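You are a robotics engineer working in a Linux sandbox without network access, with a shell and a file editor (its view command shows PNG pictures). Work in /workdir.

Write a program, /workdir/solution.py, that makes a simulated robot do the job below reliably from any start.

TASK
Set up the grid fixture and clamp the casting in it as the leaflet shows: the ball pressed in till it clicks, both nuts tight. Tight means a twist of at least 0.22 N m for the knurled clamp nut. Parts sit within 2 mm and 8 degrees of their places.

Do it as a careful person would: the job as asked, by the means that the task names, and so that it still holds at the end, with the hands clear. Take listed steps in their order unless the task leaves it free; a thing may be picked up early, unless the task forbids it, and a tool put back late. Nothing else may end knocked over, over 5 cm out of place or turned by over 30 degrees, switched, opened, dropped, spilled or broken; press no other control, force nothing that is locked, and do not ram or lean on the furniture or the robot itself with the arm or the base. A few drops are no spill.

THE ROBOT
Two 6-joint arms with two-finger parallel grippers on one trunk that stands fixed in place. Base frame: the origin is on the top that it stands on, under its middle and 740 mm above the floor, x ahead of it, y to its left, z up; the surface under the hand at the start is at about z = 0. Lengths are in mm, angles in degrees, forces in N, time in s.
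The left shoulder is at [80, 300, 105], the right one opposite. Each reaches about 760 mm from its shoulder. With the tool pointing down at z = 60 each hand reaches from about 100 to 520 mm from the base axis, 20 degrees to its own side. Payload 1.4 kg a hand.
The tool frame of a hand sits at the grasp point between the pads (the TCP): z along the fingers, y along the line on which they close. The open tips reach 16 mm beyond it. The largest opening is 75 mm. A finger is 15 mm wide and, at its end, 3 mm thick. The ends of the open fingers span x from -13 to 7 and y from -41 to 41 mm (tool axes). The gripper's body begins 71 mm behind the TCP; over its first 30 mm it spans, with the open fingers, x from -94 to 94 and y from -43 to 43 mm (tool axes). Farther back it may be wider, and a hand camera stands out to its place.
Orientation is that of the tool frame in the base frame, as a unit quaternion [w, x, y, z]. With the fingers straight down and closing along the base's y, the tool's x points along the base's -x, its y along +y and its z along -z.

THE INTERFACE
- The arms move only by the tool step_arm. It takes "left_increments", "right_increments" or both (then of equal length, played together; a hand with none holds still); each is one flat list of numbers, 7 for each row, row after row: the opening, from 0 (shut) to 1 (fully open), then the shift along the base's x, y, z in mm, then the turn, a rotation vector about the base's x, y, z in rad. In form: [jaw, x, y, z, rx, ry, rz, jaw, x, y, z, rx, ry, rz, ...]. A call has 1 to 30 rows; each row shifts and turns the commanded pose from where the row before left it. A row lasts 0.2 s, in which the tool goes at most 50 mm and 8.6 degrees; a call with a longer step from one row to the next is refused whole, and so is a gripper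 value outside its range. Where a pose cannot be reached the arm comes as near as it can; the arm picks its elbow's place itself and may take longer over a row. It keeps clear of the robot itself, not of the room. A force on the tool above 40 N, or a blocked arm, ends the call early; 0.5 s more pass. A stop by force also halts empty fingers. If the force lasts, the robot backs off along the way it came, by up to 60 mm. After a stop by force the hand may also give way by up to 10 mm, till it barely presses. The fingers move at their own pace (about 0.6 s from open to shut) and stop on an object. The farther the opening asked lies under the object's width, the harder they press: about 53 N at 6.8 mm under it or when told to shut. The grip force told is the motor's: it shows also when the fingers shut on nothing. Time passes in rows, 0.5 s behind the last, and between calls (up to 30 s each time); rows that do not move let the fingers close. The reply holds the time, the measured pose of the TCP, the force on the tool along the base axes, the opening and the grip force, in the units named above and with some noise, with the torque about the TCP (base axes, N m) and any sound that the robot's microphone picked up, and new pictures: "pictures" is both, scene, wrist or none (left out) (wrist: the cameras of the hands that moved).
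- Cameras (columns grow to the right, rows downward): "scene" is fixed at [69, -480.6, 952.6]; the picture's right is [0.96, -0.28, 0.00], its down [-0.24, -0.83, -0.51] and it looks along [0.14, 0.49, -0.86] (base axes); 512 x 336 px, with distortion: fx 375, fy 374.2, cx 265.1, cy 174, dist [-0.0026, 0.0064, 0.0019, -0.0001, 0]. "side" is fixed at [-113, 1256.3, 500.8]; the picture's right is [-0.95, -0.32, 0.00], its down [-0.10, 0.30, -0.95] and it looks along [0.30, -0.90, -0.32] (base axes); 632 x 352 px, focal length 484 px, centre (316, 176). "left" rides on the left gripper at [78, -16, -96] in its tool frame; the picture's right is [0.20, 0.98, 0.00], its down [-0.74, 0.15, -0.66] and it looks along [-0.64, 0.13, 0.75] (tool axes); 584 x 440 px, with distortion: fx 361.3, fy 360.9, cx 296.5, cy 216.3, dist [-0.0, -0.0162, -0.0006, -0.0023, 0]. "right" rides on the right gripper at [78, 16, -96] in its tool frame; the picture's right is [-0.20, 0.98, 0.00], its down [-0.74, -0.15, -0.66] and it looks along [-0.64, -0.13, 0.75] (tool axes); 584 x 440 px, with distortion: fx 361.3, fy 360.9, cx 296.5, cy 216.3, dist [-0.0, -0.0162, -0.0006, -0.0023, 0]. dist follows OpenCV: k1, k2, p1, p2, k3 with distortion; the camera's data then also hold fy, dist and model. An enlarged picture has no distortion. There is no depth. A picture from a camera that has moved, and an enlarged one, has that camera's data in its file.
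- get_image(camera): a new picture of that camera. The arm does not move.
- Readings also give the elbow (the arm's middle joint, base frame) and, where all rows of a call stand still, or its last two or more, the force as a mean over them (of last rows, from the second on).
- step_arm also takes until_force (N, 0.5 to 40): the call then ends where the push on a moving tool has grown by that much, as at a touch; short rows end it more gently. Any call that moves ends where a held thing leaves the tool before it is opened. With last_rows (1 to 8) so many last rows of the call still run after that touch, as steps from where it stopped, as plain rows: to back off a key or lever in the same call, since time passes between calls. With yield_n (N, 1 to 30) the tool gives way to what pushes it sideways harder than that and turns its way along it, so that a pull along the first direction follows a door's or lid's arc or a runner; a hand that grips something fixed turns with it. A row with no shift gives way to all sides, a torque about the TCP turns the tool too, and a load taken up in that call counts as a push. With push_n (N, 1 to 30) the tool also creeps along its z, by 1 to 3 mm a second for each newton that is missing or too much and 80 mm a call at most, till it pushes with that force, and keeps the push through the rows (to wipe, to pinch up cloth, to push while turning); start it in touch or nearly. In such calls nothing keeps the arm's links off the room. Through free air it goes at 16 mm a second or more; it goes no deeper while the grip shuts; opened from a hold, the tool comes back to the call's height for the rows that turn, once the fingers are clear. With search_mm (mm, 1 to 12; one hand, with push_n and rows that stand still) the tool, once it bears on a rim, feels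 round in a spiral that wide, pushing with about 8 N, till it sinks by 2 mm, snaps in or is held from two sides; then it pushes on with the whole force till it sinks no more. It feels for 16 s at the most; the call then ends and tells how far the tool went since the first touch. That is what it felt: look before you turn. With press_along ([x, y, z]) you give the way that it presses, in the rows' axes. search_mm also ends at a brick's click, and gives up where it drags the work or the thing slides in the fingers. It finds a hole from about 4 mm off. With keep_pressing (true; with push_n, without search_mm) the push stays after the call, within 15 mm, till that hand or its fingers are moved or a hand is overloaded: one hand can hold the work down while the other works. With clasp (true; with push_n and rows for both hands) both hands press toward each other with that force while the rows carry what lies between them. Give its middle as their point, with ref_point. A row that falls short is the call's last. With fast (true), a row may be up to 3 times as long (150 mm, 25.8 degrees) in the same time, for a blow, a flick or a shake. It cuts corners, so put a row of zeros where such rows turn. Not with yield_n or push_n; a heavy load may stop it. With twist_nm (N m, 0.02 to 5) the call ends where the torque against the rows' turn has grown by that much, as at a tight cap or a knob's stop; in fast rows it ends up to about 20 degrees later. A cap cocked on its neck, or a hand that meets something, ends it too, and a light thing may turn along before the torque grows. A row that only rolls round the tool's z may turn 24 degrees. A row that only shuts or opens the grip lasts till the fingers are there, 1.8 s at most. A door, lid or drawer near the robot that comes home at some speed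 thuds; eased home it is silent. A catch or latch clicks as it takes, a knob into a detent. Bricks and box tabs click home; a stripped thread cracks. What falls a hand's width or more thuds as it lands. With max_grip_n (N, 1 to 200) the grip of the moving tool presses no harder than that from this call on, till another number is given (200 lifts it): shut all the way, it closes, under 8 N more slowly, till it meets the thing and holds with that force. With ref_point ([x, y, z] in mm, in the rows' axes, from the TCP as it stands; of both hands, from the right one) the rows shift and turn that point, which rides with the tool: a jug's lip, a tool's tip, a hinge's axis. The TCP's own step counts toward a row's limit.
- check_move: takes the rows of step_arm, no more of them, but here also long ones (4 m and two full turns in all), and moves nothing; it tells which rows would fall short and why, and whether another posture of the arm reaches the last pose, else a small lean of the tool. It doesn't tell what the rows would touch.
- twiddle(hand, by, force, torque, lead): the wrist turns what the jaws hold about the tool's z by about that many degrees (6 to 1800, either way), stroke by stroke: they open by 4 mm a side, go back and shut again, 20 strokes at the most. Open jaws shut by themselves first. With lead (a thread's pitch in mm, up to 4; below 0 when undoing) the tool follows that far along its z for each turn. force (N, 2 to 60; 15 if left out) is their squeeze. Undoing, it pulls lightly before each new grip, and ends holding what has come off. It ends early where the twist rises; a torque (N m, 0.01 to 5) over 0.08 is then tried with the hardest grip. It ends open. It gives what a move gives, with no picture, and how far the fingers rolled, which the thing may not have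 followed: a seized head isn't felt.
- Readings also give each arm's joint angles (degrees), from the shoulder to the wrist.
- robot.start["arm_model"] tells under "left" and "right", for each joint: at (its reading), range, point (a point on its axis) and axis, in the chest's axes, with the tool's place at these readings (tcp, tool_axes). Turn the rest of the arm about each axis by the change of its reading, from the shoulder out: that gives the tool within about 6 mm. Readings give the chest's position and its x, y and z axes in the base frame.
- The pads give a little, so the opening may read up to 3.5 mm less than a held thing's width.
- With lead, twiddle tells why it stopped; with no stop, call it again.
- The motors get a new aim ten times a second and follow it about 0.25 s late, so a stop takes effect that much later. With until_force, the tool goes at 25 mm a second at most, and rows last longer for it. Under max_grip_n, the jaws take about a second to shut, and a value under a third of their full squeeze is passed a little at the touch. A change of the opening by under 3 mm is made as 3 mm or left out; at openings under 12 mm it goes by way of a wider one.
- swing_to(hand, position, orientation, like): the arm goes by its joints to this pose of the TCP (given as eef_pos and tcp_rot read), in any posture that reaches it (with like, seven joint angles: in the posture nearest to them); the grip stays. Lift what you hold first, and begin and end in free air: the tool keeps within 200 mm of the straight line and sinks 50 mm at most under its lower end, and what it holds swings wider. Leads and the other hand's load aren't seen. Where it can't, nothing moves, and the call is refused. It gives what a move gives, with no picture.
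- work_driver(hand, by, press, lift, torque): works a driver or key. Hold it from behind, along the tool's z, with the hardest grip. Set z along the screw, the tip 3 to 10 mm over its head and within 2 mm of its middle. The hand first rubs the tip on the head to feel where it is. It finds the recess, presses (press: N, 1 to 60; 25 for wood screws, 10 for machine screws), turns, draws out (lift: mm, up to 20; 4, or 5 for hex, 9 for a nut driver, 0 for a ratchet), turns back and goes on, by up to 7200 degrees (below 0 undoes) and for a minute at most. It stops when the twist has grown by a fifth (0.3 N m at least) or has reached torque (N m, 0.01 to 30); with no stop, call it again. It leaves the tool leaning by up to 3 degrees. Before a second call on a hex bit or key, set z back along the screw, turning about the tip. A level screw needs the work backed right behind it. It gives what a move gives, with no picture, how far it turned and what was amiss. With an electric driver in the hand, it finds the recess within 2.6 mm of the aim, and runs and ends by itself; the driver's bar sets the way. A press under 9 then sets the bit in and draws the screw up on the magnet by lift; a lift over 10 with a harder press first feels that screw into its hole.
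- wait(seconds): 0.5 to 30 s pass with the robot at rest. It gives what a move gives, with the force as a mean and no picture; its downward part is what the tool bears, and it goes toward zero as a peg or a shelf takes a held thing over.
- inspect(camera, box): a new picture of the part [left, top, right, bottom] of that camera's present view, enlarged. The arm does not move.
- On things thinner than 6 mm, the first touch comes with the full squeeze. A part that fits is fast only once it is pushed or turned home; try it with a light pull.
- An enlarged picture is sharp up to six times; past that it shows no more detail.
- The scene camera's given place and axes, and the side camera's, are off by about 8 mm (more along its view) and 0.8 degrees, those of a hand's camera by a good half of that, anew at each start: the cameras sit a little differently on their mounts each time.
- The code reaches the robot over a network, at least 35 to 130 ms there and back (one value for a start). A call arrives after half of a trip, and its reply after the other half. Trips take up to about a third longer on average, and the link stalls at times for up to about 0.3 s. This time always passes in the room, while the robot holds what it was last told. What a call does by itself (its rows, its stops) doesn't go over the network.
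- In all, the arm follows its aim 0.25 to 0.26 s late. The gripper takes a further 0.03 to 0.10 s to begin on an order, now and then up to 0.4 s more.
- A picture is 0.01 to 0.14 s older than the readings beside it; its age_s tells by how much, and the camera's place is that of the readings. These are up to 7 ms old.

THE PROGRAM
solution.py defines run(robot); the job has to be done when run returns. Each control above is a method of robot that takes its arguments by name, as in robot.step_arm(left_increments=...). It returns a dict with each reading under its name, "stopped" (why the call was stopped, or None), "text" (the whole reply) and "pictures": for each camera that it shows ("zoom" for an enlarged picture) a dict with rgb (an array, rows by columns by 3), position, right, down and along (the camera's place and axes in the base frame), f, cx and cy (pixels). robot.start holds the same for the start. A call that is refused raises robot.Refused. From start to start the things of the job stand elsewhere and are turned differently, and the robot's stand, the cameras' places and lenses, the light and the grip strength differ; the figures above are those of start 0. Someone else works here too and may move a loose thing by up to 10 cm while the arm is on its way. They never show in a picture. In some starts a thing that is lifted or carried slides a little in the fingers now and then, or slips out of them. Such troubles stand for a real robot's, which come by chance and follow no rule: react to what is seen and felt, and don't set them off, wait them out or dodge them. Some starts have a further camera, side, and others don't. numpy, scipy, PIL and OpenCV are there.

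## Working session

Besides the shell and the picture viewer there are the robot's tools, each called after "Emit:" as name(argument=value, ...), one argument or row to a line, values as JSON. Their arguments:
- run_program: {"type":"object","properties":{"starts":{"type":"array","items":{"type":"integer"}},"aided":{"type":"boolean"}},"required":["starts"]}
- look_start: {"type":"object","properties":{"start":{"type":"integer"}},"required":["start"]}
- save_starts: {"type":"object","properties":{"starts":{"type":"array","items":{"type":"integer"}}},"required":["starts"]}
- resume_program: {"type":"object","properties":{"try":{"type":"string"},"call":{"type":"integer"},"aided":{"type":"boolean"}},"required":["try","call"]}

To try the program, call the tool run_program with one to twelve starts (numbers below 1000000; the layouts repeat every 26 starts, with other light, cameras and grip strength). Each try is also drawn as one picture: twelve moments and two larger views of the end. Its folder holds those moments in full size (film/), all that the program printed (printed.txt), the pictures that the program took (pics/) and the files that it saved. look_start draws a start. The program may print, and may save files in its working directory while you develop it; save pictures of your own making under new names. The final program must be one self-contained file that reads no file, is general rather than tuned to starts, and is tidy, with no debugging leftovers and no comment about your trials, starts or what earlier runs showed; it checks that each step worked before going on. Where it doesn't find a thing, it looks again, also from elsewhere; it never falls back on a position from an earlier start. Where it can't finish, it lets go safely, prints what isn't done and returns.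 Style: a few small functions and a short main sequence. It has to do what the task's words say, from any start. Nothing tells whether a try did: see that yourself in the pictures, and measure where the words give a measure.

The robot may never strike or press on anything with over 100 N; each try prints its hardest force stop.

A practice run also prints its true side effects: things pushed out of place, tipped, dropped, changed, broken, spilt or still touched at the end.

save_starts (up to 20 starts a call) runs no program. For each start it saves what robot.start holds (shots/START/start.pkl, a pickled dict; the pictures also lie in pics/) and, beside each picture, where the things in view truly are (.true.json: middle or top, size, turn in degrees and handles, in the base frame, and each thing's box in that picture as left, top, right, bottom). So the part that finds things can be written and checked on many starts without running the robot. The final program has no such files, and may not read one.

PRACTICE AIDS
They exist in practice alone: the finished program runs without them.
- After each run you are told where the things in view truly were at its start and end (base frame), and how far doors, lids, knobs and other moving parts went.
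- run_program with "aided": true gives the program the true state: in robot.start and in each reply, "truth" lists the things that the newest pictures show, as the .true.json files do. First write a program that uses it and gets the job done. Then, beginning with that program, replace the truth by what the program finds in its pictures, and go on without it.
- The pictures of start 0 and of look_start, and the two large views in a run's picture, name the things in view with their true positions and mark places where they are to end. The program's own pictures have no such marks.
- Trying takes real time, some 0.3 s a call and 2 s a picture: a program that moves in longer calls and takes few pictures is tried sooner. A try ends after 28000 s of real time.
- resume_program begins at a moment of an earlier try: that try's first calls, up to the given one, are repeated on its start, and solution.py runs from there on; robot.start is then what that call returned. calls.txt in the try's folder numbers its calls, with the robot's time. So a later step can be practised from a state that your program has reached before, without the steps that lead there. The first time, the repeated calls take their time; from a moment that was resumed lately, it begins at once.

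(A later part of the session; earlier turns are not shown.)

```bash
cd /workdir && sed -n 400,1000p solution.py
```

```text
    def project(self, points):
        local = (points - self.eye) @ self.pose[:3, :3] @ self.lens.T
        return local[..., :2] / np.maximum(local[..., 2:], 1.0)

    def on_level(self, pixels, z):
        """Where the rays through these pixels meet the height z."""
        pixels = np.asarray(pixels, float)
        rays = np.concatenate([pixels, np.ones(pixels.shape[:-1] + (1,))], -1)
        rays = rays @ inv(self.lens).T @ self.pose[:3, :3].T
        return self.eye + rays * (z - self.eye[2]) / np.minimum(rays[..., 2:], -1e-3)

    def holds(self, pixels, border=2):
        return ((pixels > border) & (pixels < self.size - 1 - border)).all(-1)

    def shows(self, points, screens, border=3):
        """Whether these points are in plain view, near enough and not seen too flatly."""
        rays = self.eye - points
        seen = self.holds(self.project(points), border) & (norm(rays, axis=-1) < np.minimum(540, 1.8 * rays[..., 2]))
        for solid in self.screens + screens:
            seen[seen] = ~solid.hides(points[seen], self.eye, 5)
        return seen

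    def sample(self, pixels):
        return cv2.remap(self.rgb, np.float32(pixels), None, cv2.INTER_LINEAR,
                         borderMode=cv2.BORDER_REPLICATE)

    def scale(self, point):
        """Pixels to a millimetre at this point."""
        return self.focal / max((point - self.eye) @ self.pose[:3, 2], 1.0)

    def grain(self, point):
        """The finest detail worth looking for at this point, in mm."""
        return max(1 / self.scale(point), 0.22)


@dataclass
class Fit:
    pose: np.ndarray
    support: float = 0.0       # the share of the model's edges that the picture bears out
    count: int = 0
    weight: np.ndarray = None  # the inverse covariance of a nudge of the pose


def find_edges(picture, shape, pose, reach):
    """How many grains the picture's edges lie outside the model's, and how a nudge moves those."""
    back = inv(pose)
    screens = [solid.moved(back) for solid in picture.screens]
    grain = picture.grain(pose[:3, 3])
    points, tangents, insides, paints = shape.edge_points(apply(back, picture.eye), screens, 3.5 * grain)
    pixel = grain * picture.scale(pose[:3, 3])
    points, tangents, insides = apply(pose, points), tangents @ pose[:3, :3].T, apply(pose, insides)
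    pixels = picture.project(points)
    normals = unit(picture.project(points + 0.1 * tangents) - pixels) @ [[0, 1], [-1, 0]]
    normals *= np.sign(((pixels - picture.project(insides)) * normals).sum(1))[:, None]
    keep = picture.holds(pixels, 4)
    if keep.sum() < 12:
        return None
    points, pixels, normals, paints = points[keep], pixels[keep], normals[keep], paints[keep]
    steps = np.arange(-np.ceil(reach) - 3, np.ceil(reach) + 4)
    colours = picture.sample(pixels[:, None] + normals[:, None] * steps[:, None] * pixel)
    slope = norm(colours[:, 3:-1] - colours[:, 1:-3], axis=2)
    score = np.sqrt(slope / (colours[:, 2:-2].sum(2) + 60))
    for paint in set(paints) - {"steel"}:
        fits = likeness(colours[paints == paint], paint)
        score[paints == paint] *= np.clip(1.5 * (fits[:, :-4] - fits[:, 4:]), 0, 1)
    before, middle, after = slope[:, :-2], slope[:, 1:-1], slope[:, 2:]
    score = score[:, 1:-1] * ((middle >= before) & (middle > after))
    best = (np.arange(len(score)), (score / (1 + (steps[3:-3] / reach) ** 2)).argmax(1))
    bend = np.minimum((before - 2 * middle + after)[best], -1e-6)
    gaps = steps[3:-3][best[1]] + np.clip(0.5 * (before - after)[best] / bend, -0.5, 0.5)
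    trust = np.clip(score[best] / 0.15 - 0.7, 0, 1) * np.where(paints == "steel", 0.4, 1.0)
    along = np.stack([((picture.project(points + 0.01 * axis) - pixels) * normals).sum(1) / 0.01 / pixel
                      for axis in np.eye(3)], 1)
    return gaps, np.c_[along, np.cross(points - pose[:3, 3], along)], trust, paints


def fit_pose(picture, shape, guess, slack, reach=3.0, axes=np.eye(4)):
    """Moves a shape onto its edges in the picture, starting within reach mm of them.

    slack tells how far the guess may be off: three shifts and three turns, in these axes.
    """
    axes = np.kron(np.eye(2), axes[:3, :3])
    pose, stiffness = guess, axes @ np.diag(np.array(slack, float) ** -2) @ axes.T
    first = np.clip(reach / picture.grain(guess[:3, 3]), 2.5, 45)
    for reach in np.r_[np.geomspace(first, 2.5, 5), 2]:
        edges = find_edges(picture, shape, pose, reach)
        if edges is None:
            return Fit(guess)
        gaps, rates, trust, paints = edges
        step, spread = np.zeros(6), 0.25 * reach
        for _ in range(4):
            share = trust / (1 + ((gaps - rates @ step) / (2 * spread)) ** 2) ** 2
            weighted = rates.T * share / spread ** 2 * min(1, 60 / len(gaps))
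            step = np.linalg.solve(weighted @ rates + stiffness,
                                   weighted @ gaps - stiffness @ difference(pose, guess))
        pose = nudged(pose, step)
    met = trust * (np.abs(gaps - rates @ step) < 1.1)
    support = met.sum() / np.where(paints == "steel", 0.4, 1.0).sum()
    return Fit(pose, support, int((met > 0.3).sum()), weighted @ rates)


# ---------------------------------------------------------------- kinematics

LIMITS = DEG * np.array([[-145, -88, 22, -88, -80, -118], [145, 118, 175, 88, 80, 118]])
# An arm's errors: its base (5), joint zeros, joint play, joint sag and camera mount (6 each).
ERROR_SIZES = np.r_[[3] * 3, [1.2 * DEG] * 2, DEG * np.array([2, 1.5, 1.5, 3, 2, 3]),
                    [0.12 * DEG] * 6, [0.4 * DEG] * 6, [4] * 3, [0.5 * DEG] * 3]


def shoulder(side):
    return np.array([60, 300 * side, 105.0])


def links(side, q):
    """The frames of the elbow, the wrist and the tool."""
    elbow = shift(shoulder(side)) @ turn(2, q[..., 0]) @ shift(20, 0, 0)
    elbow = elbow @ turn(1, q[..., 1]) @ shift(0, 0, 264)
    wrist = elbow @ turn(1, q[..., 2]) @ shift(-60, 0, 245) @ turn(1, q[..., 3]) @ shift(0, 0, 74)
    return elbow, wrist, wrist @ turn(0, q[..., 4]) @ turn(2, q[..., 5]) @ shift(44, 0, 166.3)


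def joints_for(side, tool, stretch=0.99):
    """The joint angles that give a tool pose; NaN beyond the arm's length."""
    x, y, z = np.moveaxis((tool @ [-44, 0, -166.3, 1])[..., :3] - shoulder(side), -1, 0)
    yaw = np.arctan2(y, x)
    local = turn(2, -yaw) @ tool
    pitch = np.arctan2(local[..., 0, 2], local[..., 2, 2]) % (2 * np.pi)
    out, up = np.hypot(x, y) - 20 - 74 * np.sin(pitch), z - 74 * np.cos(pitch)
    forearm = np.hypot(60, 245)
    cosine = (out ** 2 + up ** 2 - 264 ** 2 - forearm ** 2) / (2 * 264 * forearm)
    bend = np.arccos(np.where(np.abs(cosine) < stretch, cosine, np.nan))
    lift = np.arctan2(out, up) - np.arctan2(forearm * np.sin(bend), 264 + forearm * cosine)
    bend = bend + np.arctan2(60, 245)
    return np.stack([yaw, lift, bend, pitch - lift - bend, np.arcsin(np.clip(-local[..., 1, 2], -1, 1)),
                     np.arctan2(local[..., 1, 0], local[..., 1, 1])], -1)


def joint_room(q):
    """How far the joints are from their limits and from bringing the wrist over the shoulder."""
    out = 20 + np.sin(np.cumsum(q[..., 1:4], -1) - [0, 0.24, 0]) @ [264, 252, 74]
    room = np.minimum(q - LIMITS[0], LIMITS[1] - q).min(-1)
    return np.nan_to_num(np.minimum(room, (out - 70) / 300), nan=-1.0)


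def nominal_mount(side):
    mount = shift(78.2, -16.3 * side, -96.4)
    mount[:3, :3] = Rotation.from_matrix([[0.2032 * side, -0.7386, -0.6428],
                                          [0.9791, 0.1534 * side, 0.1333 * side],
                                          [0, -0.6565, 0.7544]]).as_matrix()
    return mount


def true_base(side, errors):
    tilt = turn(0, errors[..., 3]) @ turn(1, errors[..., 4])
    return shift(shoulder(side) + errors[..., :3]) @ tilt @ shift(-shoulder(side))


def joint_errors(errors, q, lead=0.0):
    """True less read joint angles; lead tells which way each motor was last driven."""
    slopes = np.sin(np.cumsum(q[..., 1:4], -1) - [0, 0.24, 0])
    none = np.zeros(q.shape[:-1])
    load = np.stack([none, 0.7 * (slopes[..., 0] + slopes[..., 1]), slopes[..., 1], slopes[..., 2],
                     np.sin(q[..., 4]), none], -1)
    return errors[..., 5:11] + errors[..., 11:17] * lead + errors[..., 17:23] * load


def true_tool(side, errors, q, lead=0.0):
    return true_base(side, errors) @ links(side, q + joint_errors(errors, q, lead))[2]


def true_mount(side, errors):
    tilt = turn(0, errors[..., 26]) @ turn(1, errors[..., 27]) @ turn(2, errors[..., 28])
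    return nominal_mount(side) @ shift(errors[..., 23:26]) @ tilt


def small_twists(poses):
    """Shift and rotation vector of poses that lie near the identity."""
    spin = (poses - np.swapaxes(poses, -1, -2))[..., [2, 0, 1], [1, 2, 0]] / 2
    return np.concatenate([poses[..., :3, 3], spin], -1)


def in_camera(picture, fit, noise):
    """A fit as the camera's pose in the thing's frame, with a matrix that whitens its error."""
    back = picture.pose[:3, :3].T
    lever = np.cross(np.eye(3), picture.eye - fit.pose[:3, 3]).T
    rates = np.block([[back, back @ lever], [0 * back, back]])
    spread = rates @ inv(fit.weight + np.diag([1e-3] * 3 + [1] * 3)) @ rates.T
    return inv(fit.pose) @ picture.pose, np.linalg.cholesky(inv(spread + np.diag(noise) ** 2)).T


class Calibration:
    """Both arms' errors and the plate's place, fitted to views of the plate."""

    NOISE = np.array([0.35] * 3 + [0.08 * DEG] * 3)

    def __init__(self):
        self.values, self.plate_known = np.zeros(2 * len(ERROR_SIZES) + 3), False
        self.sizes = np.r_[ERROR_SIZES, ERROR_SIZES, 100, 100, 1]
        self.priors, self.views = self.values.copy(), {1: [], -1: []}

    def errors(self, side, values=None):
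        values = self.values if values is None else values
        return values[..., :len(ERROR_SIZES)] if side > 0 else values[..., len(ERROR_SIZES):-3]

    def plate(self, values=None):
        values = self.values if values is None else values
        return shift(values[..., -3:] * [1, 1, 0] + TOP * Z) @ turn(2, values[..., -1])

    def place(self, picture):
        """Gives a picture its camera's pose, as now reckoned."""
        errors = self.errors(picture.side)
        picture.tool = true_tool(picture.side, errors, *picture.joints)
        picture.pose = picture.tool @ true_mount(picture.side, errors)
        picture.screens = [solid.moved(picture.tool) for solid in fingers(picture.width)]
        return picture

    def add_view(self, picture, fit):
        if not self.plate_known:
            self.values[-3:] = self.priors[-3:] = *fit.pose[:2, 3], heading(fit.pose[:, 0])
            self.plate_known = True
        self.views[picture.side].append((*picture.joints, *in_camera(picture, fit, self.NOISE)))
        self.solve()

    def pin_plate(self):
        """Keeps the plate where it is now reckoned, so that places found so far stay valid."""
        self.priors[-3:], self.sizes[-3:] = self.values[-3:], (0.01, 0.01, 1e-4)

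    def misfits(self, values):
        """Whitened errors, six to an observation, for each row of values."""
        rows, values = [], values[:, None]
        for side in (1, -1):
            if self.views[side]:
                errors = self.errors(side, values)
                q, lead, seen, whiten = map(np.array, zip(*self.views[side]))
                off = inv(self.plate(values) @ seen) @ true_tool(side, errors, q, lead) @ true_mount(side, errors)
                rows.append((whiten @ small_twists(off)[..., None])[..., 0])
        return np.concatenate(rows, 1)

    def solve(self):
        steps = np.diag(self.sizes * 1e-3)
        for _ in range(2):
            misfits = self.misfits(self.values + np.vstack([0 * steps[0], steps]))
            sizes = norm(misfits[0], axis=1, keepdims=True)
            misfits = (misfits / np.hypot(1, sizes / max(5, 2 * np.median(sizes)))).reshape(len(misfits), -1)
            rates = (misfits[1:] - misfits[0]) / 1e-3
            pull = rates @ misfits[0] + (self.values - self.priors) / self.sizes
            self.values = self.values - self.sizes * np.linalg.solve(rates @ rates.T + np.eye(len(rates)), pull)


# ---------------------------------------------------------------- finding the plate

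def dark_holes(picture):
    """The middles of dark ellipses in the picture, and the colour of the ring round each."""
    value = picture.rgb.max(2)
    around = cv2.morphologyEx(value, cv2.MORPH_CLOSE, np.ones((41, 41), np.uint8))
    middles, rings = [], []
    for outline in cv2.findContours(np.uint8(value < 0.62 * around), cv2.RETR_LIST, cv2.CHAIN_APPROX_NONE)[0]:
        if len(outline) < 10 or not picture.holds(outline, 1).all():
            continue
        middle, (short, long), _ = cv2.fitEllipse(outline)
        if short > max(2, 0.3 * long) and abs(cv2.contourArea(outline) / (np.pi / 4 * short * long) - 1) < 0.08:
            colours = picture.sample(middle + 2.1 * (outline - np.array(middle)))
            fits = [paint for paint in RINGS if likeness(colours, paint).mean() > 0.4]
            middles.append(middle)
            rings.append(fits[0] if fits else "")
    return np.array(middles).reshape(-1, 2), np.array(rings, str)


def grow_grid(flat, rings, cells, seed):
    """Spreads a guess of the holes' grid cells out from a seed; gives the matches."""
    paints = np.array([next((p for p in RINGS if tuple(hole) in RINGS[p]), "") for hole in HOLES])
    for radius, limit in ((1.6, 0.3), (2.5, 0.3), (4, 0.25), (9, 0.2), (9, 0.1)):
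        gaps = norm(cells[:, None] - HOLES, axis=2)
        nearest = gaps.argmin(1)
        good = (gaps.min(1) < limit) & (norm(cells - seed, axis=1) < radius) & (paints[nearest] == rings)
        if good.sum() < 4 + radius // 2:
            return np.zeros(len(flat), bool), None
        if radius < 3:
            basis = np.c_[flat, np.ones(len(flat))]
            cells = basis @ np.linalg.lstsq(basis[good], HOLES[nearest[good]], rcond=None)[0]
        elif (mapping := cv2.findHomography(flat[good], np.float64(HOLES[nearest[good]]))[0]) is not None:
            cells = cv2.perspectiveTransform(flat[None], mapping)[0]
    return good, HOLES[nearest]


def spot_plate(picture):
    """The plate's pose from its holes and coloured rings alone, or None."""
    pixels, rings = dark_holes(picture)
    flat = picture.on_level(pixels, TOP)[:, :2]
    places = flat @ [1, 1j]
    best, match = 0, None
    for i in np.flatnonzero(rings != ""):
        steps = [step for step in places - places[i] if 0.7 < abs(step) / PITCH < 1.25]
        for step, seed, quarter in itertools.product(steps[:2], RINGS[rings[i]], (1, 1j, -1, -1j)):
            cells = (places - places[i]) / step * quarter + complex(*seed)
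            good, holes = grow_grid(flat, rings, np.c_[cells.real, cells.imag], seed)
            if good.sum() > max(best, 13) and (rings[good] != "").sum() >= 4:
                best, match = good.sum(), (PITCH * np.c_[holes[good], np.zeros(good.sum())], pixels[good])
< truncated lines 300-304 >
...lse None


# ---------------------------------------------------------------- finding loose things

STEP = 3.0
CHART = np.stack(np.meshgrid(np.arange(-546, 547, STEP), np.arange(-345, 330, STEP), [-TOP]), -1)[:, :, 0]
STILL = 1e-3  # the slack of what is known not to move


def match_outline(evidence, solid, angles, least):
    """Poses on the chart, best first, where the evidence fills a solid's outline but not the band round it."""
    half, scores = int(solid.radius / STEP) + 6, []
    for angle in angles:
        corners = apply(turn(2, angle), solid.rings[0])[:, :2] / STEP + half
        inside = cv2.fillConvexPoly(np.zeros((2 * half + 1,) * 2, np.float32), np.int32(16 * corners), 1, shift=4)
        band = cv2.dilate(inside, np.ones((9, 9))) - inside
        scores.append(cv2.filter2D(np.float32(evidence), -1, inside / inside.sum() - band / band.sum(),
                                   borderType=cv2.BORDER_CONSTANT))
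    best, angles = np.max(scores, 0), angles[np.argmax(scores, 0)]
    peaks = (best > least) & (best == cv2.dilate(best, np.ones((half, half))))
    return (shift(CHART[peaks]) @ turn(2, angles[peaks]))[np.argsort(-best[peaks])]


def empty_rings(picture, plate):
    """The outlines in the picture of the coloured rings whose hole is seen to be open."""
    outlines = []
    for place in plate @ np.array([place for kind in PEGS for place in kind.places]):
        pixels = picture.project(apply(place, np.array([circle(radius, 0) for radius in (1, 3, 5, 8, 16)])))
        values = picture.sample(pixels).max(2)
        if np.percentile(values[:3], 20) < 0.7 * np.median(values[3]):
            outlines.append(np.int32(pixels[4].round()))
    return outlines


def blobs(picture, paint, blanks):
    """The middles of the patches of this paint, outside the blanks, that are about as large as a small part."""
    middles, mask = [], np.uint8(likeness(picture.rgb, paint) > 0.5)
    for blank in blanks:
        cv2.fillConvexPoly(mask, blank, 0)
    for outline in cv2.findContours(mask, cv2.RETR_EXTERNAL, cv2.CHAIN_APPROX_SIMPLE)[0]:
        moments = cv2.moments(cv2.convexHull(outline))
        middle = np.array([moments["m10"], moments["m01"]]) / max(moments["m00"], 1)
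        if 60 < moments["m00"] / picture.scale(picture.on_level(middle, 20)) ** 2 < 1600:
            middles.append(middle)
    return np.reshape(middles, (-1, 2))


def postures(kind, picture, pixel, level):
    """The poses in which a round part could rest at this level, or in a hole, with its body at this pixel."""
    poses = []
    for rest in kind.rests + [np.eye(4)] * int(level == TOP):
        for angle in DEG * np.arange(0, 360, 360 if on_end(rest) else 30):
            pose = shift(0, 0, level) @ turn(2, angle) @ rest
            body = apply(pose, kind.grip)
            poses.append(shift(picture.on_level(pixel, body[2]) - body) @ pose)
    return poses


def on_end(pose):
    return abs(pose[2, 2]) > 0.9


def best_fit(picture, kind, guesses, reach):
    """The part that best bears out one of these guesses, or its reverse; from afar, upright ones are favoured."""
    if not kind.round:
        points = kind.hull[0].points
        guesses = guesses + [guess @ shift((points.min(0) + points.max(0)) * [1, 1, 0]) @ turn(2, np.pi)
                             for guess in guesses]
    parts = []
    for guess in guesses:
        if kind.round:
            slack = [0.7, STILL, STILL, STILL] if on_end(guess) else [1, 0.05, 0.05, 0.3]
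        else:
            slack = [4, 0.1, 0.1, 0.3] if guess[2, 3] > TOP + 3 else [0.7, STILL, STILL, 0.3]
        flat = np.interp(unit(picture.eye - guess[:3, 3])[2], [0.35, 0.5], [5, 0])  # then its size tells its distance
        fit = fit_pose(picture, kind.shape, guess, [6 + 2 * flat, 6 + 2 * flat, slack[0] + flat, *slack[1:]], reach)
        odd = kind is not BALL and guess[2, 2] < 0.9 and picture.grain(guess[:3, 3]) > 0.3
        parts.append(Part(kind, fit.pose, fit.support * fit.count / (fit.count + 2) - 0.1 * odd))
    return max(parts, key=lambda part: part.support)


# ---------------------------------------------------------------- moving an arm

DITHER = DEG * np.array([0.5, 1, -1, 1, 0.8, 0.5])  # about the joints' dead bands
STIFFNESS = np.array([80, 80, 80, 16, 12, 10])  # of the joints, in N m to a radian
OPEN, HOVER = 75.0, 42.0
SAG = 40.0  # how much higher the motors have to aim under the casting's weight, at most


def raised(tool, heights):
    return shift(np.multiply.outer(heights, Z)) @ tool


def tucked(*postures):
    """The postures' headings, with the arm folded so that it swings past the trunk."""
    return np.array([[q[0], *DEG * np.array([-40, 110, 80, 0, 0])] for q in postures])


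class Arm:
    """One arm: its last readings, its motors' aim and the part that it holds."""

    def __init__(self, robot, side, calibration):
        self.robot, self.side, self.calibration = robot, side, calibration
        self.name = "left" if side > 0 else "right"
        self.reading, self.opening, self.clicked = robot.start, OPEN, False
        self.part, self.held, self.snags = None, None, []  # held is the part's pose in the tool frame
        self.aim, self.rest = self.joints, DEG * np.array([65 * side, -15, 88, 76, 0, 0])
        self.gains = balance(robot.start["pictures"][self.name]["rgb"])

    def read(self, key):
        return np.array(self.reading[f"{self.name}_{key}"], float)

    @property
    def errors(self):
        return self.calibration.errors(self.side)

    @property
    def joints(self):
        pose = shift(self.read("eef_pos"))
        pose[:3, :3] = Rotation.from_quat(np.roll(self.read("tcp_rot"), -1)).as_matrix()
        return joints_for(self.side, pose, 1.0)

    @property
    def lead(self):
        return np.clip((self.aim - self.joints) / (0.3 * DEG), -1, 1)

    @property
    def tool(self):
        return true_tool(self.side, self.errors, self.joints, self.lead)

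    @property
    def load(self):
        return [solid.moved(self.held) for solid in self.part.kind.hull] if self.part else []

    def grips(self, width=None):
        """Whether the fingers are shut on something so wide, or else on the part that they took."""
        width = width or self.part.kind.span(inv(self.held))
        return abs(self.read("grip_width") - width + 0.5) < 3.5 and self.read("grip_force") > 10

    def joints_at(self, tools):
        q = joints_for(self.side, inv(true_base(self.side, self.errors)) @ tools)
        return q - joint_errors(self.errors, q)

    def over(self, tools, heights):
        """Poses so high over these; far out they also draw back, to stay within the arm's reach."""
        out = norm((tools[..., :3, 3] - shoulder(self.side))[..., :2], axis=-1, keepdims=True)
        way = Z - np.interp(out, [620, 660], [0, 0.33]) * tools[..., :3, 2] * [1, 1, 0]
        return shift(np.asarray(heights)[..., None] * way) @ tools

    def parked(self):
        """The room that the arm takes at rest, with a margin."""
        elbow, _, tool = links(self.side, self.rest)
        return [box(65, 65, -264, 55).moved(elbow), box(125, 75, -215, 35, (0, 0)).moved(tool),
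                box(85, 65, -55, 300, (-30, 0)).moved(elbow @ turn(1, self.rest[2]))]

    def gaps(self, q, obstacles, opening=None, load=None):
        """How far the arm, its hand and its load stay from the obstacles at each row of joint angles."""
        tools, elbows = true_tool(self.side, self.errors, q), links(self.side, q)[0]
        solids = hand(self.side, opening or self.opening) + (self.load if load is None else load)
        return np.min([gaps_between(solids, tools, obstacles),
                       gaps_between(solids, inv(elbows) @ tools, [UPPER_ARM]),
                       gaps_between([WRIST], tools @ shift(-44, 0, 0) @ turn(2, -q[:, 5]), obstacles),
                       gaps_between([FOREARM], elbows @ turn(1, q[:, 2]), obstacles)], 0)

    def snag(self, what, q=None):
        """Remembers where the hand is, or was to go, so that such poses are shunned; gives the trouble to raise."""
        self.snags.append(self.tool if q is None else true_tool(self.side, self.errors, q))
        return Trouble(f"the {self.name} arm: {what}")

    def call(self, control, **arguments):
        try:
            self.reading = {**self.reading, **getattr(self.robot, control)(**arguments)}
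        except self.robot.Refused as refusal:
            raise Trouble(f"the {self.name} arm refused: {refusal}") from None
        self.clicked |= any(sound in self.reading["text"] for sound in ("snap", "click"))

    def rows(self, stations, step=35.0):
        """Rows of joint angles from the present aim through the stations."""
        rows = [self.aim]
        for q in stations:
            poses = links(self.side, np.linspace(rows[-1], q, 9))[2]
            rates = 8 * np.array([difference(*pair) for pair in zip(poses[1:], poses)])
            count = max(norm(rates[:, :3], axis=1).max() / step, norm(rates[:, 3:], axis=1).max() / (7.5 * DEG))
            rows.extend(np.linspace(rows[-1], q, int(count) + 2)[1:])
        return np.array(rows[1:])

    def increments(self, rows):
        poses = links(self.side, np.vstack([self.aim, rows]))[2]
        steps = [[self.opening / OPEN, *difference(*pair)] for pair in zip(poses[1:], poses)]
        return {f"{self.name}_increments": np.ravel(steps).tolist()}

    def admits(self, stations):
        """Whether the robot finds that it can pass through these joint angles without meeting itself."""
        lengths = norm(np.diff([self.aim, *stations], axis=0), axis=1) + DEG
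        counts = ((30 - len(stations)) * lengths / lengths.sum()).astype(int) + 2
        rows = [np.linspace(*stretch)[1:] for stretch in zip([self.aim, *stations], stations, counts)]
        self.call("check_move", **self.increments(np.vstack(rows)))
        return "fall short" not in self.reading["text"]

    def play(self, rows, leeway=0.0):
        """Steps through rows of joint angles; it is a trouble to fall short of them by more than the leeway."""
        if not np.isfinite(rows).all():
            raise Trouble(f"the {self.name} arm can't reach that far")
        for first in range(0, len(rows), 30):
            self.call("step_arm", pictures="none", **self.increments(rows[first:first + 30]))
            stop, short = self.reading["stopped"], "out of reach" in self.reading["text"]
            goal = rows[first:first + 30][-1]
            self.aim = self.joints if stop or short else goal
            if stop or norm(difference(*links(self.side, np.array([self.aim, goal]))[2])[:3]) > leeway:
                raise self.snag(stop or "a pose was out of reach")

    def set_jaws(self, opening):
        self.opening = opening
        self.play(np.array([self.aim] * 4), np.inf)

    def routes(self, goal):
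        """Yields ways to the goal: straight, with the arm raised or bent aside, and with the arm tucked in."""
        lifts = np.outer([6, 12, 20, 30], [0, -1, 0, 0, 0, 0])
        sizes = np.outer(np.linspace(8, 30, 80), [0.5, 1, 1, 1, 0.5, 0])
        bends = DEG * np.vstack([lifts, CHANCE.normal(size=(80, 6)) * sizes])[:, None]
        folded = tucked(self.aim, goal)
        yield [goal]
        for ends in [*([self.aim, goal] + bends), folded, *(folded + bends / 2)]:
            yield [*np.clip(ends, *(LIMITS + [[4 * DEG], [-4 * DEG]])), goal]

    def travel(self, goal, obstacles):
        """Goes to these joint angles by the first route that is free enough, or else by the freest."""
        if not np.isfinite(goal).all():
            raise Trouble(f"the {self.name} arm can't reach that far")
        needed = min(25, self.gaps(np.array([self.aim, goal]), obstacles).min() - 1)
        gap, route = min(needed, 8) - 0.5, None
        for stations in self.routes(goal):
            rows = self.rows(stations, 15)
            if joint_room(rows).min() >= min(0, joint_room(self.aim)):
                least = self.gaps(rows, obstacles).min()
                if least > gap and self.admits(stations):
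                    gap, route = least, stations
            if route and gap >= needed:
                break
        if not route:
            raise self.snag("it has no free way", goal)
        self.play(self.rows(route + [goal]), 25)

    def glide(self, tools, shake=1.0, tail=8, push=0.0, at=11 * Z, leeway=0.0):
        """Follows the poses with a tremor that overcomes the joints' friction and dies away at the end.

        push adds so many newtons straight down at a point of the tool, by way of the joints' springs.
        """
        goals = self.joints_at(np.array(tools))
        heights = (links(self.side, goals[-1] + 1e-3 * np.eye(7, 6))[2] @ np.r_[at, 1])[:, 2]
        goals = goals - np.multiply.outer(push, (heights[:6] - heights[6]) / STIFFNESS)
        shakes = np.r_[[shake] * len(goals), np.linspace(shake, 0.35, tail), 0]
        shakes *= (-1) ** np.arange(len(shakes))
        rows = np.vstack([goals, [goals[-1]] * (tail + 1)]) + shakes[:, None] * DITHER
        self.play(np.vstack([self.rows(rows[:1], 10), rows[1:]]) if np.isfinite(rows).all() else rows, leeway)

    def settle(self, tool, tolerance=np.inf):
        """Comes to rest at a near pose in free air, and takes the rest as the new aim."""
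        miss = np.inf
        for _ in range(3):
            self.glide([tool], 1.4, 19, leeway=15)
            last, miss = miss, norm(self.tool[:3, 3] - tool[:3, 3])
            if miss > max(0.6 * last, 9):
                raise self.snag("something is in its way")
            self.aim = self.joints
            if miss < tolerance:
                break

    def slide(self, tool, start, end, **style):
        """Glides up or down between two heights over a pose."""
        self.glide(self.over(tool, np.linspace(start, end, int(abs(end - start) / 5) + 2)[1:]), **style)

    def rise(self):
        """Lifts the hand clear, as far as the arm reaches."""
        tools = self.over(self.tool, np.linspace(0, HOVER, 8))
        room = joint_room(self.joints_at(tools))
        self.glide(tools[:max(1, np.cumprod(room >= min(room[0], DEG)).sum())], tail=3)

    def let_go(self, opening):
        self.part = None
        self.set_jaws(min(opening, OPEN))
        self.rise()
        self.aim = self.joints

    def look(self):
        self.call("get_image", camera=self.name)
        return self.picture(self.reading["pictures"][self.name])

    def close_up(self, part):
        """An enlarged picture of a part."""
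        whole = self.picture(self.robot.start["pictures"][self.name])
        span = 3 * max(solid.radius for solid in part.kind.hull) + 25
        half = whole.size / 2 * np.clip(span * whole.scale(part.body) / whole.size[1], 1 / 6, 1)
        middle = np.clip(whole.project(part.body), half, whole.size - half)
        self.call("inspect", camera=self.name, box=np.r_[middle - half, middle + half].round().astype(int).tolist())
        return self.picture(self.reading["pictures"]["zoom"])
```

```bash
cd /workdir && cat dev/src/70_cell.py
```

```text
# ---------------------------------------------------------------- looking round the bench

def grid(*ranges):
    """Every combination of the values, as one flat array for each range."""
    return [values.ravel() for values in np.meshgrid(*ranges, indexing="ij")]


class Cell:
    """Both arms and all that is known of the bench."""

    def __init__(self, robot):
        self.calibration = Calibration()
        self.arms = [Arm(robot, side, self.calibration) for side in (1, -1)]
        self.floors, self.parts, self.glimpses, self.busy_at = [TABLE], [], [], None
        # Until they are seen, the things on the bench and behind it are given ample room.
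        self.furniture = [box(400, 2000, 0, 300, (785, 0)).moved(turn(2, angle) @ shift(120 * abs(angle), 0, 0))
                          for angle in (-0.8, 0, 0.8)] + [CLUTTER]

    @property
    def plate(self):
        return self.calibration.plate()

    def hulls(self, but=None):
        return [solid for part in self.parts if part is not but for solid in part.hull]

    def obstacles(self, arm, but=None):
        return self.floors + STANDS + self.furniture + self.hulls(but) + self.other(arm).parked()

    def other(self, arm):
        return self.arms[arm.side > 0]

    def level(self, points):
        """The height of the bench, the plate or the block under these points."""
        flat = points[..., None, :] * [1, 1, 0]
        return np.max([(floor.distance(flat) < 1e-6) * floor.top for floor in self.floors], 0)

    def hover(self, arm, tool, height=HOVER):
        """Brings a hand to rest over a pose."""
        self.go(arm, arm.joints_at(arm.over(tool, height)))
        arm.settle(arm.over(tool, height))

    def park(self, arm):
        if np.abs(arm.aim - arm.rest).max() > 5 * DEG:
            arm.travel(arm.rest, self.obstacles(arm))

    def go(self, arm, q):
        """Parks the other arm and takes this one to the joint angles."""
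        self.park(self.other(arm))
        arm.travel(q, self.obstacles(arm))

    def cramped(self, arm, tool):
        """Whether an open hand that comes down on this pose gets near the robot's own body."""
        return arm.gaps(arm.joints_at(arm.over(tool, [HOVER, 0])), STANDS + self.other(arm).parked(), OPEN).min() < FAR

    def admits(self, arm, tool, opening):
        """Whether the robot lets a hand come down on this pose; it judges by the fingers as they stand."""
        if not self.cramped(arm, tool):
            return True
        self.park(self.other(arm))
        if abs(arm.read("grip_width") - opening) > 3:
            arm.set_jaws(opening)
        (above, q), sway = arm.joints_at(arm.over(tool, [HOVER, 0])), 2.5 * DITHER
        return arm.admits([*tucked(arm.aim, q), above + sway, q + sway, q - sway, above - sway])

    def viewpoints(self, arm, point, distance):
        """Joint angles at which the hand's camera sees the point, and how slanted each view is."""
        azimuth, slant, spin = grid(DEG * np.arange(0, 360, 30), DEG * np.array([8, 20, 32, 44, 55]),
                                    DEG * np.arange(0, 360, 20))
        cameras = shift(point) @ turn(2, azimuth) @ turn(1, slant) @ shift(0, 0, distance) @ DOWN @ turn(2, spin)
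        q = arm.joints_at(cameras @ turn(0, -14 * DEG) @ inv(true_mount(arm.side, arm.errors)))
        keep = (joint_room(q) > 6 * DEG) & (q[:, 2] > 45 * DEG) & (np.abs(q[:, [0, 4]]) < [1.9, 1.1]).all(1)
        for solid in STANDS:
            keep &= ~solid.hides(cameras[:, :3, 3], point + 30 * Z, 15)
        keep[keep] = arm.gaps(q[keep], self.obstacles(arm)) > 30
        return q[keep], slant[keep]

    def look_at(self, point):
        """A picture of this point by whichever hand sees it well, or None."""
        offers = [(abs(slant / DEG - 22) + 8 * norm(q - arm.aim) + 0.1 * distance + 10 * CHANCE.random(), arm, q)
                  for arm in self.arms for distance in (340, 420)
                  for q, slant in zip(*self.viewpoints(arm, point, distance))]
        return self.photograph(*min(offers, key=lambda offer: offer[0])[1:]) if offers else None

    def photograph(self, arm, q):
        """A picture from these joint angles, or None. If it shows the plate, it adds to the calibration."""
        arm.opening = OPEN
        try:
            self.go(arm, q)
            arm.play(np.array([q] * 3))
        except Trouble:
            note("no photo")
            return None
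        picture = arm.look()
        guess = spot_plate(picture)
        if guess is not None:
            fit = fit_pose(picture, PLATE, guess, [5] * 3 + [2 * DEG] * 3, 1.5)
            note("plate", arm.name, round(fit.support, 2), fit.count, tw(fit.pose, self.plate))
            if fit.support > 0.6:
                self.calibration.add_view(picture, fit)
        return self.calibration.place(picture)

    def find_plate(self):
        for x, y in itertools.product((350, 250, 450), (-100, 100, -300, 300)):
            self.look_at(np.array([x, y, 0.0]))
            if self.calibration.plate_known:
                self.furniture = [WALL.moved(self.plate), tent(700).moved(self.plate @ shift(0, 110, -TOP)), CLUTTER]
                return
        raise Trouble("the plate is not to be seen")

    def calibrate(self, arm):
        """Views the plate from postures that differ as much as they can."""
        q = np.vstack([self.viewpoints(arm, self.plate[:3, 3], distance)[0] for distance in (240, 300, 360, 420)])
        novelty, pictures = 100 - norm(q - arm.aim, axis=1), []
        while len(q) and len(self.calibration.views[arm.side]) < 7 and len(pictures) < 12:
            chosen = q[novelty.argmax()]
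            novelty = np.minimum(novelty, norm((q - chosen) * [2, 1, 1, 1, 1, 0.7], axis=1))
            pictures.append(self.photograph(arm, chosen))
        return [picture for picture in pictures if picture]

    def sweep(self, start, pictures=()):
        """Yields pictures of every stretch of the bench that those given don't show, from the start outwards."""
        spots = apply(self.plate, CHART[5:-25:10, 2::10].reshape(-1, 3))
        reach = np.hypot(spots[:, 0] - 60, np.abs(spots[:, 1]) - 300)
        spots = spots[(reach > 90) & (reach < 660) & (norm(spots, axis=1) > 90) & (spots[:, 0] > 0)]
        for picture in pictures:
            spots = spots[~picture.shows(spots, STANDS, 30)]
        while len(spots):
            gaps = norm(spots - spots[norm(spots - start, axis=1).argmin()], axis=1)
            picture = self.look_at(spots[gaps < 200].mean(0))
            note("sweep", len(spots), spots[gaps < 200].mean(0), picture and picture.side)
            spots = spots[(gaps > 50) & ~(picture.shows(spots, STANDS, 30) if picture else gaps < 100)]
            if picture:
                yield picture

    def chart(self, picture, points, screens):
        """The picture's colours at points of the plate's frame, and whether each point is seen."""
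        points = apply(self.plate, points)
        return picture.sample(picture.project(points)), picture.shows(points, screens)

    def find_furniture(self, pictures):
        """Places the leaflet and the wooden block."""
        plate = [solid.moved(self.plate) for solid in PLATE.solids]
        paper = wood = 0
        for picture in pictures:
            colours, seen = self.chart(picture, CHART, STANDS + plate)
            paper += seen * (1.5 * greyness(colours) - 0.5)
            colours, seen = self.chart(picture, CHART + BLOCK.top * Z, STANDS + plate)
            wood += seen * (2 * likeness(colours, "wood") - 1)
        blocks = match_outline(np.clip(wood, -1, 1), BLOCK, DEG * np.arange(0, 180, 2), 0.7)
        feet = match_outline(np.clip(paper, -1, 1), box(210, 50, 0, 1, (0, 50)), DEG * np.arange(-30, 31), 0.4)
        note("furniture", [(pose[:2, 3], heading(pose[:, 0]) / DEG) for pose in [*blocks[:1], *feet[:1]]])
        self.floors = [TABLE, plate[0]] + [BLOCK.moved(self.plate @ pose) for pose in blocks[:1]]
        leaflet = [tent(215).moved(self.plate @ pose) for pose in feet[:1]]
        self.furniture = [WALL.moved(self.plate), *plate[1:], *leaflet]

    def round_parts(self, picture, screens):
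        """Yields the parts that are told by their colour."""
        rings = empty_rings(picture, self.plate)
        for kind in PEGS + [NUT]:
            for pixel in blobs(picture, kind.paint, rings):
                guesses = []
                for floor in self.floors:
                    point = picture.on_level([pixel], floor.top + 12)
                    charted = (np.abs(apply(inv(self.plate), point)[0, :2]) < -CHART[0, 0, :2]).all()
                    if charted and self.level(point) == floor.top and picture.shows(point, screens, 12):
                        guesses += postures(kind, picture, pixel, floor.top)
                if guesses:
                    yield best_fit(picture, kind, guesses, 4)

    def dark_parts(self, picture, screens, lost):
        """Yields the parts that are grey against the bench, or dark against the plate or the block.

        One of the kind that is lost may also lie on top of what is on the plate.
        """
        levels = self.level(apply(self.plate, CHART))
        colours, seen = self.chart(picture, CHART + np.multiply.outer(levels + 10, Z), screens)
        value = colours.max(2)
        lightest = cv2.dilate(value * ((levels > 0) & seen), np.ones((31, 31)))
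        dark = np.where(levels > 0, np.clip(6 - 10 * value / (lightest + 1), -1, 1), greyness(colours))
        for kind in (CASTING, STRAP):
            least = 0.9 - 0.3 * (kind is lost) * (levels == TOP)
            for pose in self.plate @ match_outline(seen * dark, kind.hull[0], DEG * np.arange(0, 180, 10), least):
                level, ray = self.level(pose[:3, 3]), (picture.eye - pose[:3, 3]) / picture.eye[2]
                heights = [0, 14, 25] if kind is lost and level == TOP else [0]
                yield best_fit(picture, kind, [shift(height * ray) @ raised(pose, level) for height in heights], 7)

    def twin(self, part):
        """The known part, if any, that takes up the same room."""
        near = min(self.parts, key=lambda other: norm(other.body - part.body), default=None)
        return near if near and norm(near.body - part.body) < (17 if near.kind.round else 25) else None

    def take_stock(self, picture, lost=None):
        """Brings the loose parts up to date with a picture."""
        screens = STANDS + self.furniture + self.floors[1:] + self.other(picture).parked()
        screens += [solid for part in self.parts if part.seated for solid in part.hull]
        for part in self.parts:
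            if not part.seated and picture.shows(part.body[None] + 3 * Z, screens + self.hulls(part), 30):
                part.support *= 1 if best_fit(picture, part.kind, [part.pose], 6).support > 0.3 else 0.7
        self.parts = [part for part in self.parts if part.seated or part.support > 0.4]
        for new in [*self.round_parts(picture, screens), *self.dark_parts(picture, screens, lost)]:
            old = self.twin(new)
            if not old:
                (self.parts if new.support > 0.5 else self.glimpses).append(new)
            elif not old.seated and new.support > old.support and new.kind is old.kind:
                old.pose, old.support = new.pose, new.support
            elif not old.seated and new.support > old.support:
                self.parts[self.parts.index(old)] = new
        self.parts = [part for part in self.parts
                      if part.seated or self.level(part.body) != TOP or part in self.loose(part.kind)]

    def survey(self):
        """Calibrates the arms on the plate and finds everything on the bench."""
        for arm in self.arms:
            arm.play(arm.rows([np.r_[arm.aim[0], arm.rest[1:]], arm.rest]))
        self.find_plate()
        pictures = [picture for arm in self.arms[::-1] for picture in self.calibrate(arm)]
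        self.calibration.pin_plate()
        self.busy_at = self.plate[:3, 3]
        pictures += self.sweep(2000 * Y, [self.calibration.place(picture) for picture in pictures])
        self.find_furniture([self.calibration.place(picture) for picture in pictures])
        for picture in pictures:
            self.take_stock(picture)
        note("stock", *[f"\n   {p.kind.name} {p.support:.2f} {p.body} {p.pose[2, 2]:.0f}" for p in self.parts])

    def free_places(self, kind):
        return [place for place in kind.places if not any(part.place is place for part in self.parts)]

    def unfinished(self):
        return [part for part in self.parts if part.seated and not part.done]

    def finished(self, kind):
        return sum(part.kind is kind and part.done for part in self.parts) == len(kind.places)

    def loose(self, kind):
        """The best attested loose parts of a kind, as many as are still needed."""
        parts = [part for part in self.parts if part.kind is kind and not part.seated]
        return sorted(parts, key=lambda part: -part.support)[:len(self.free_places(kind))]

    def search(self, kind):
        """Looks for missing parts of a kind, from where a hand was last busy outwards.

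        If none is seen for sure, the likeliest glimpse of one is followed up.
        """
        start, self.glimpses = self.busy_at * [1, 1, 0], []
        pictures = itertools.chain(filter(None, map(self.look_at, [start] * 2)), self.sweep(start))
        while len(self.loose(kind)) < len(self.free_places(kind)) and (picture := next(pictures, None)):
            self.take_stock(picture, kind)
        glimpses = [part for part in self.glimpses if part.kind is kind and part.support > 0.2 and not self.twin(part)]
        if not self.loose(kind):
            self.parts += sorted(glimpses, key=lambda part: part.support)[-1:]
```

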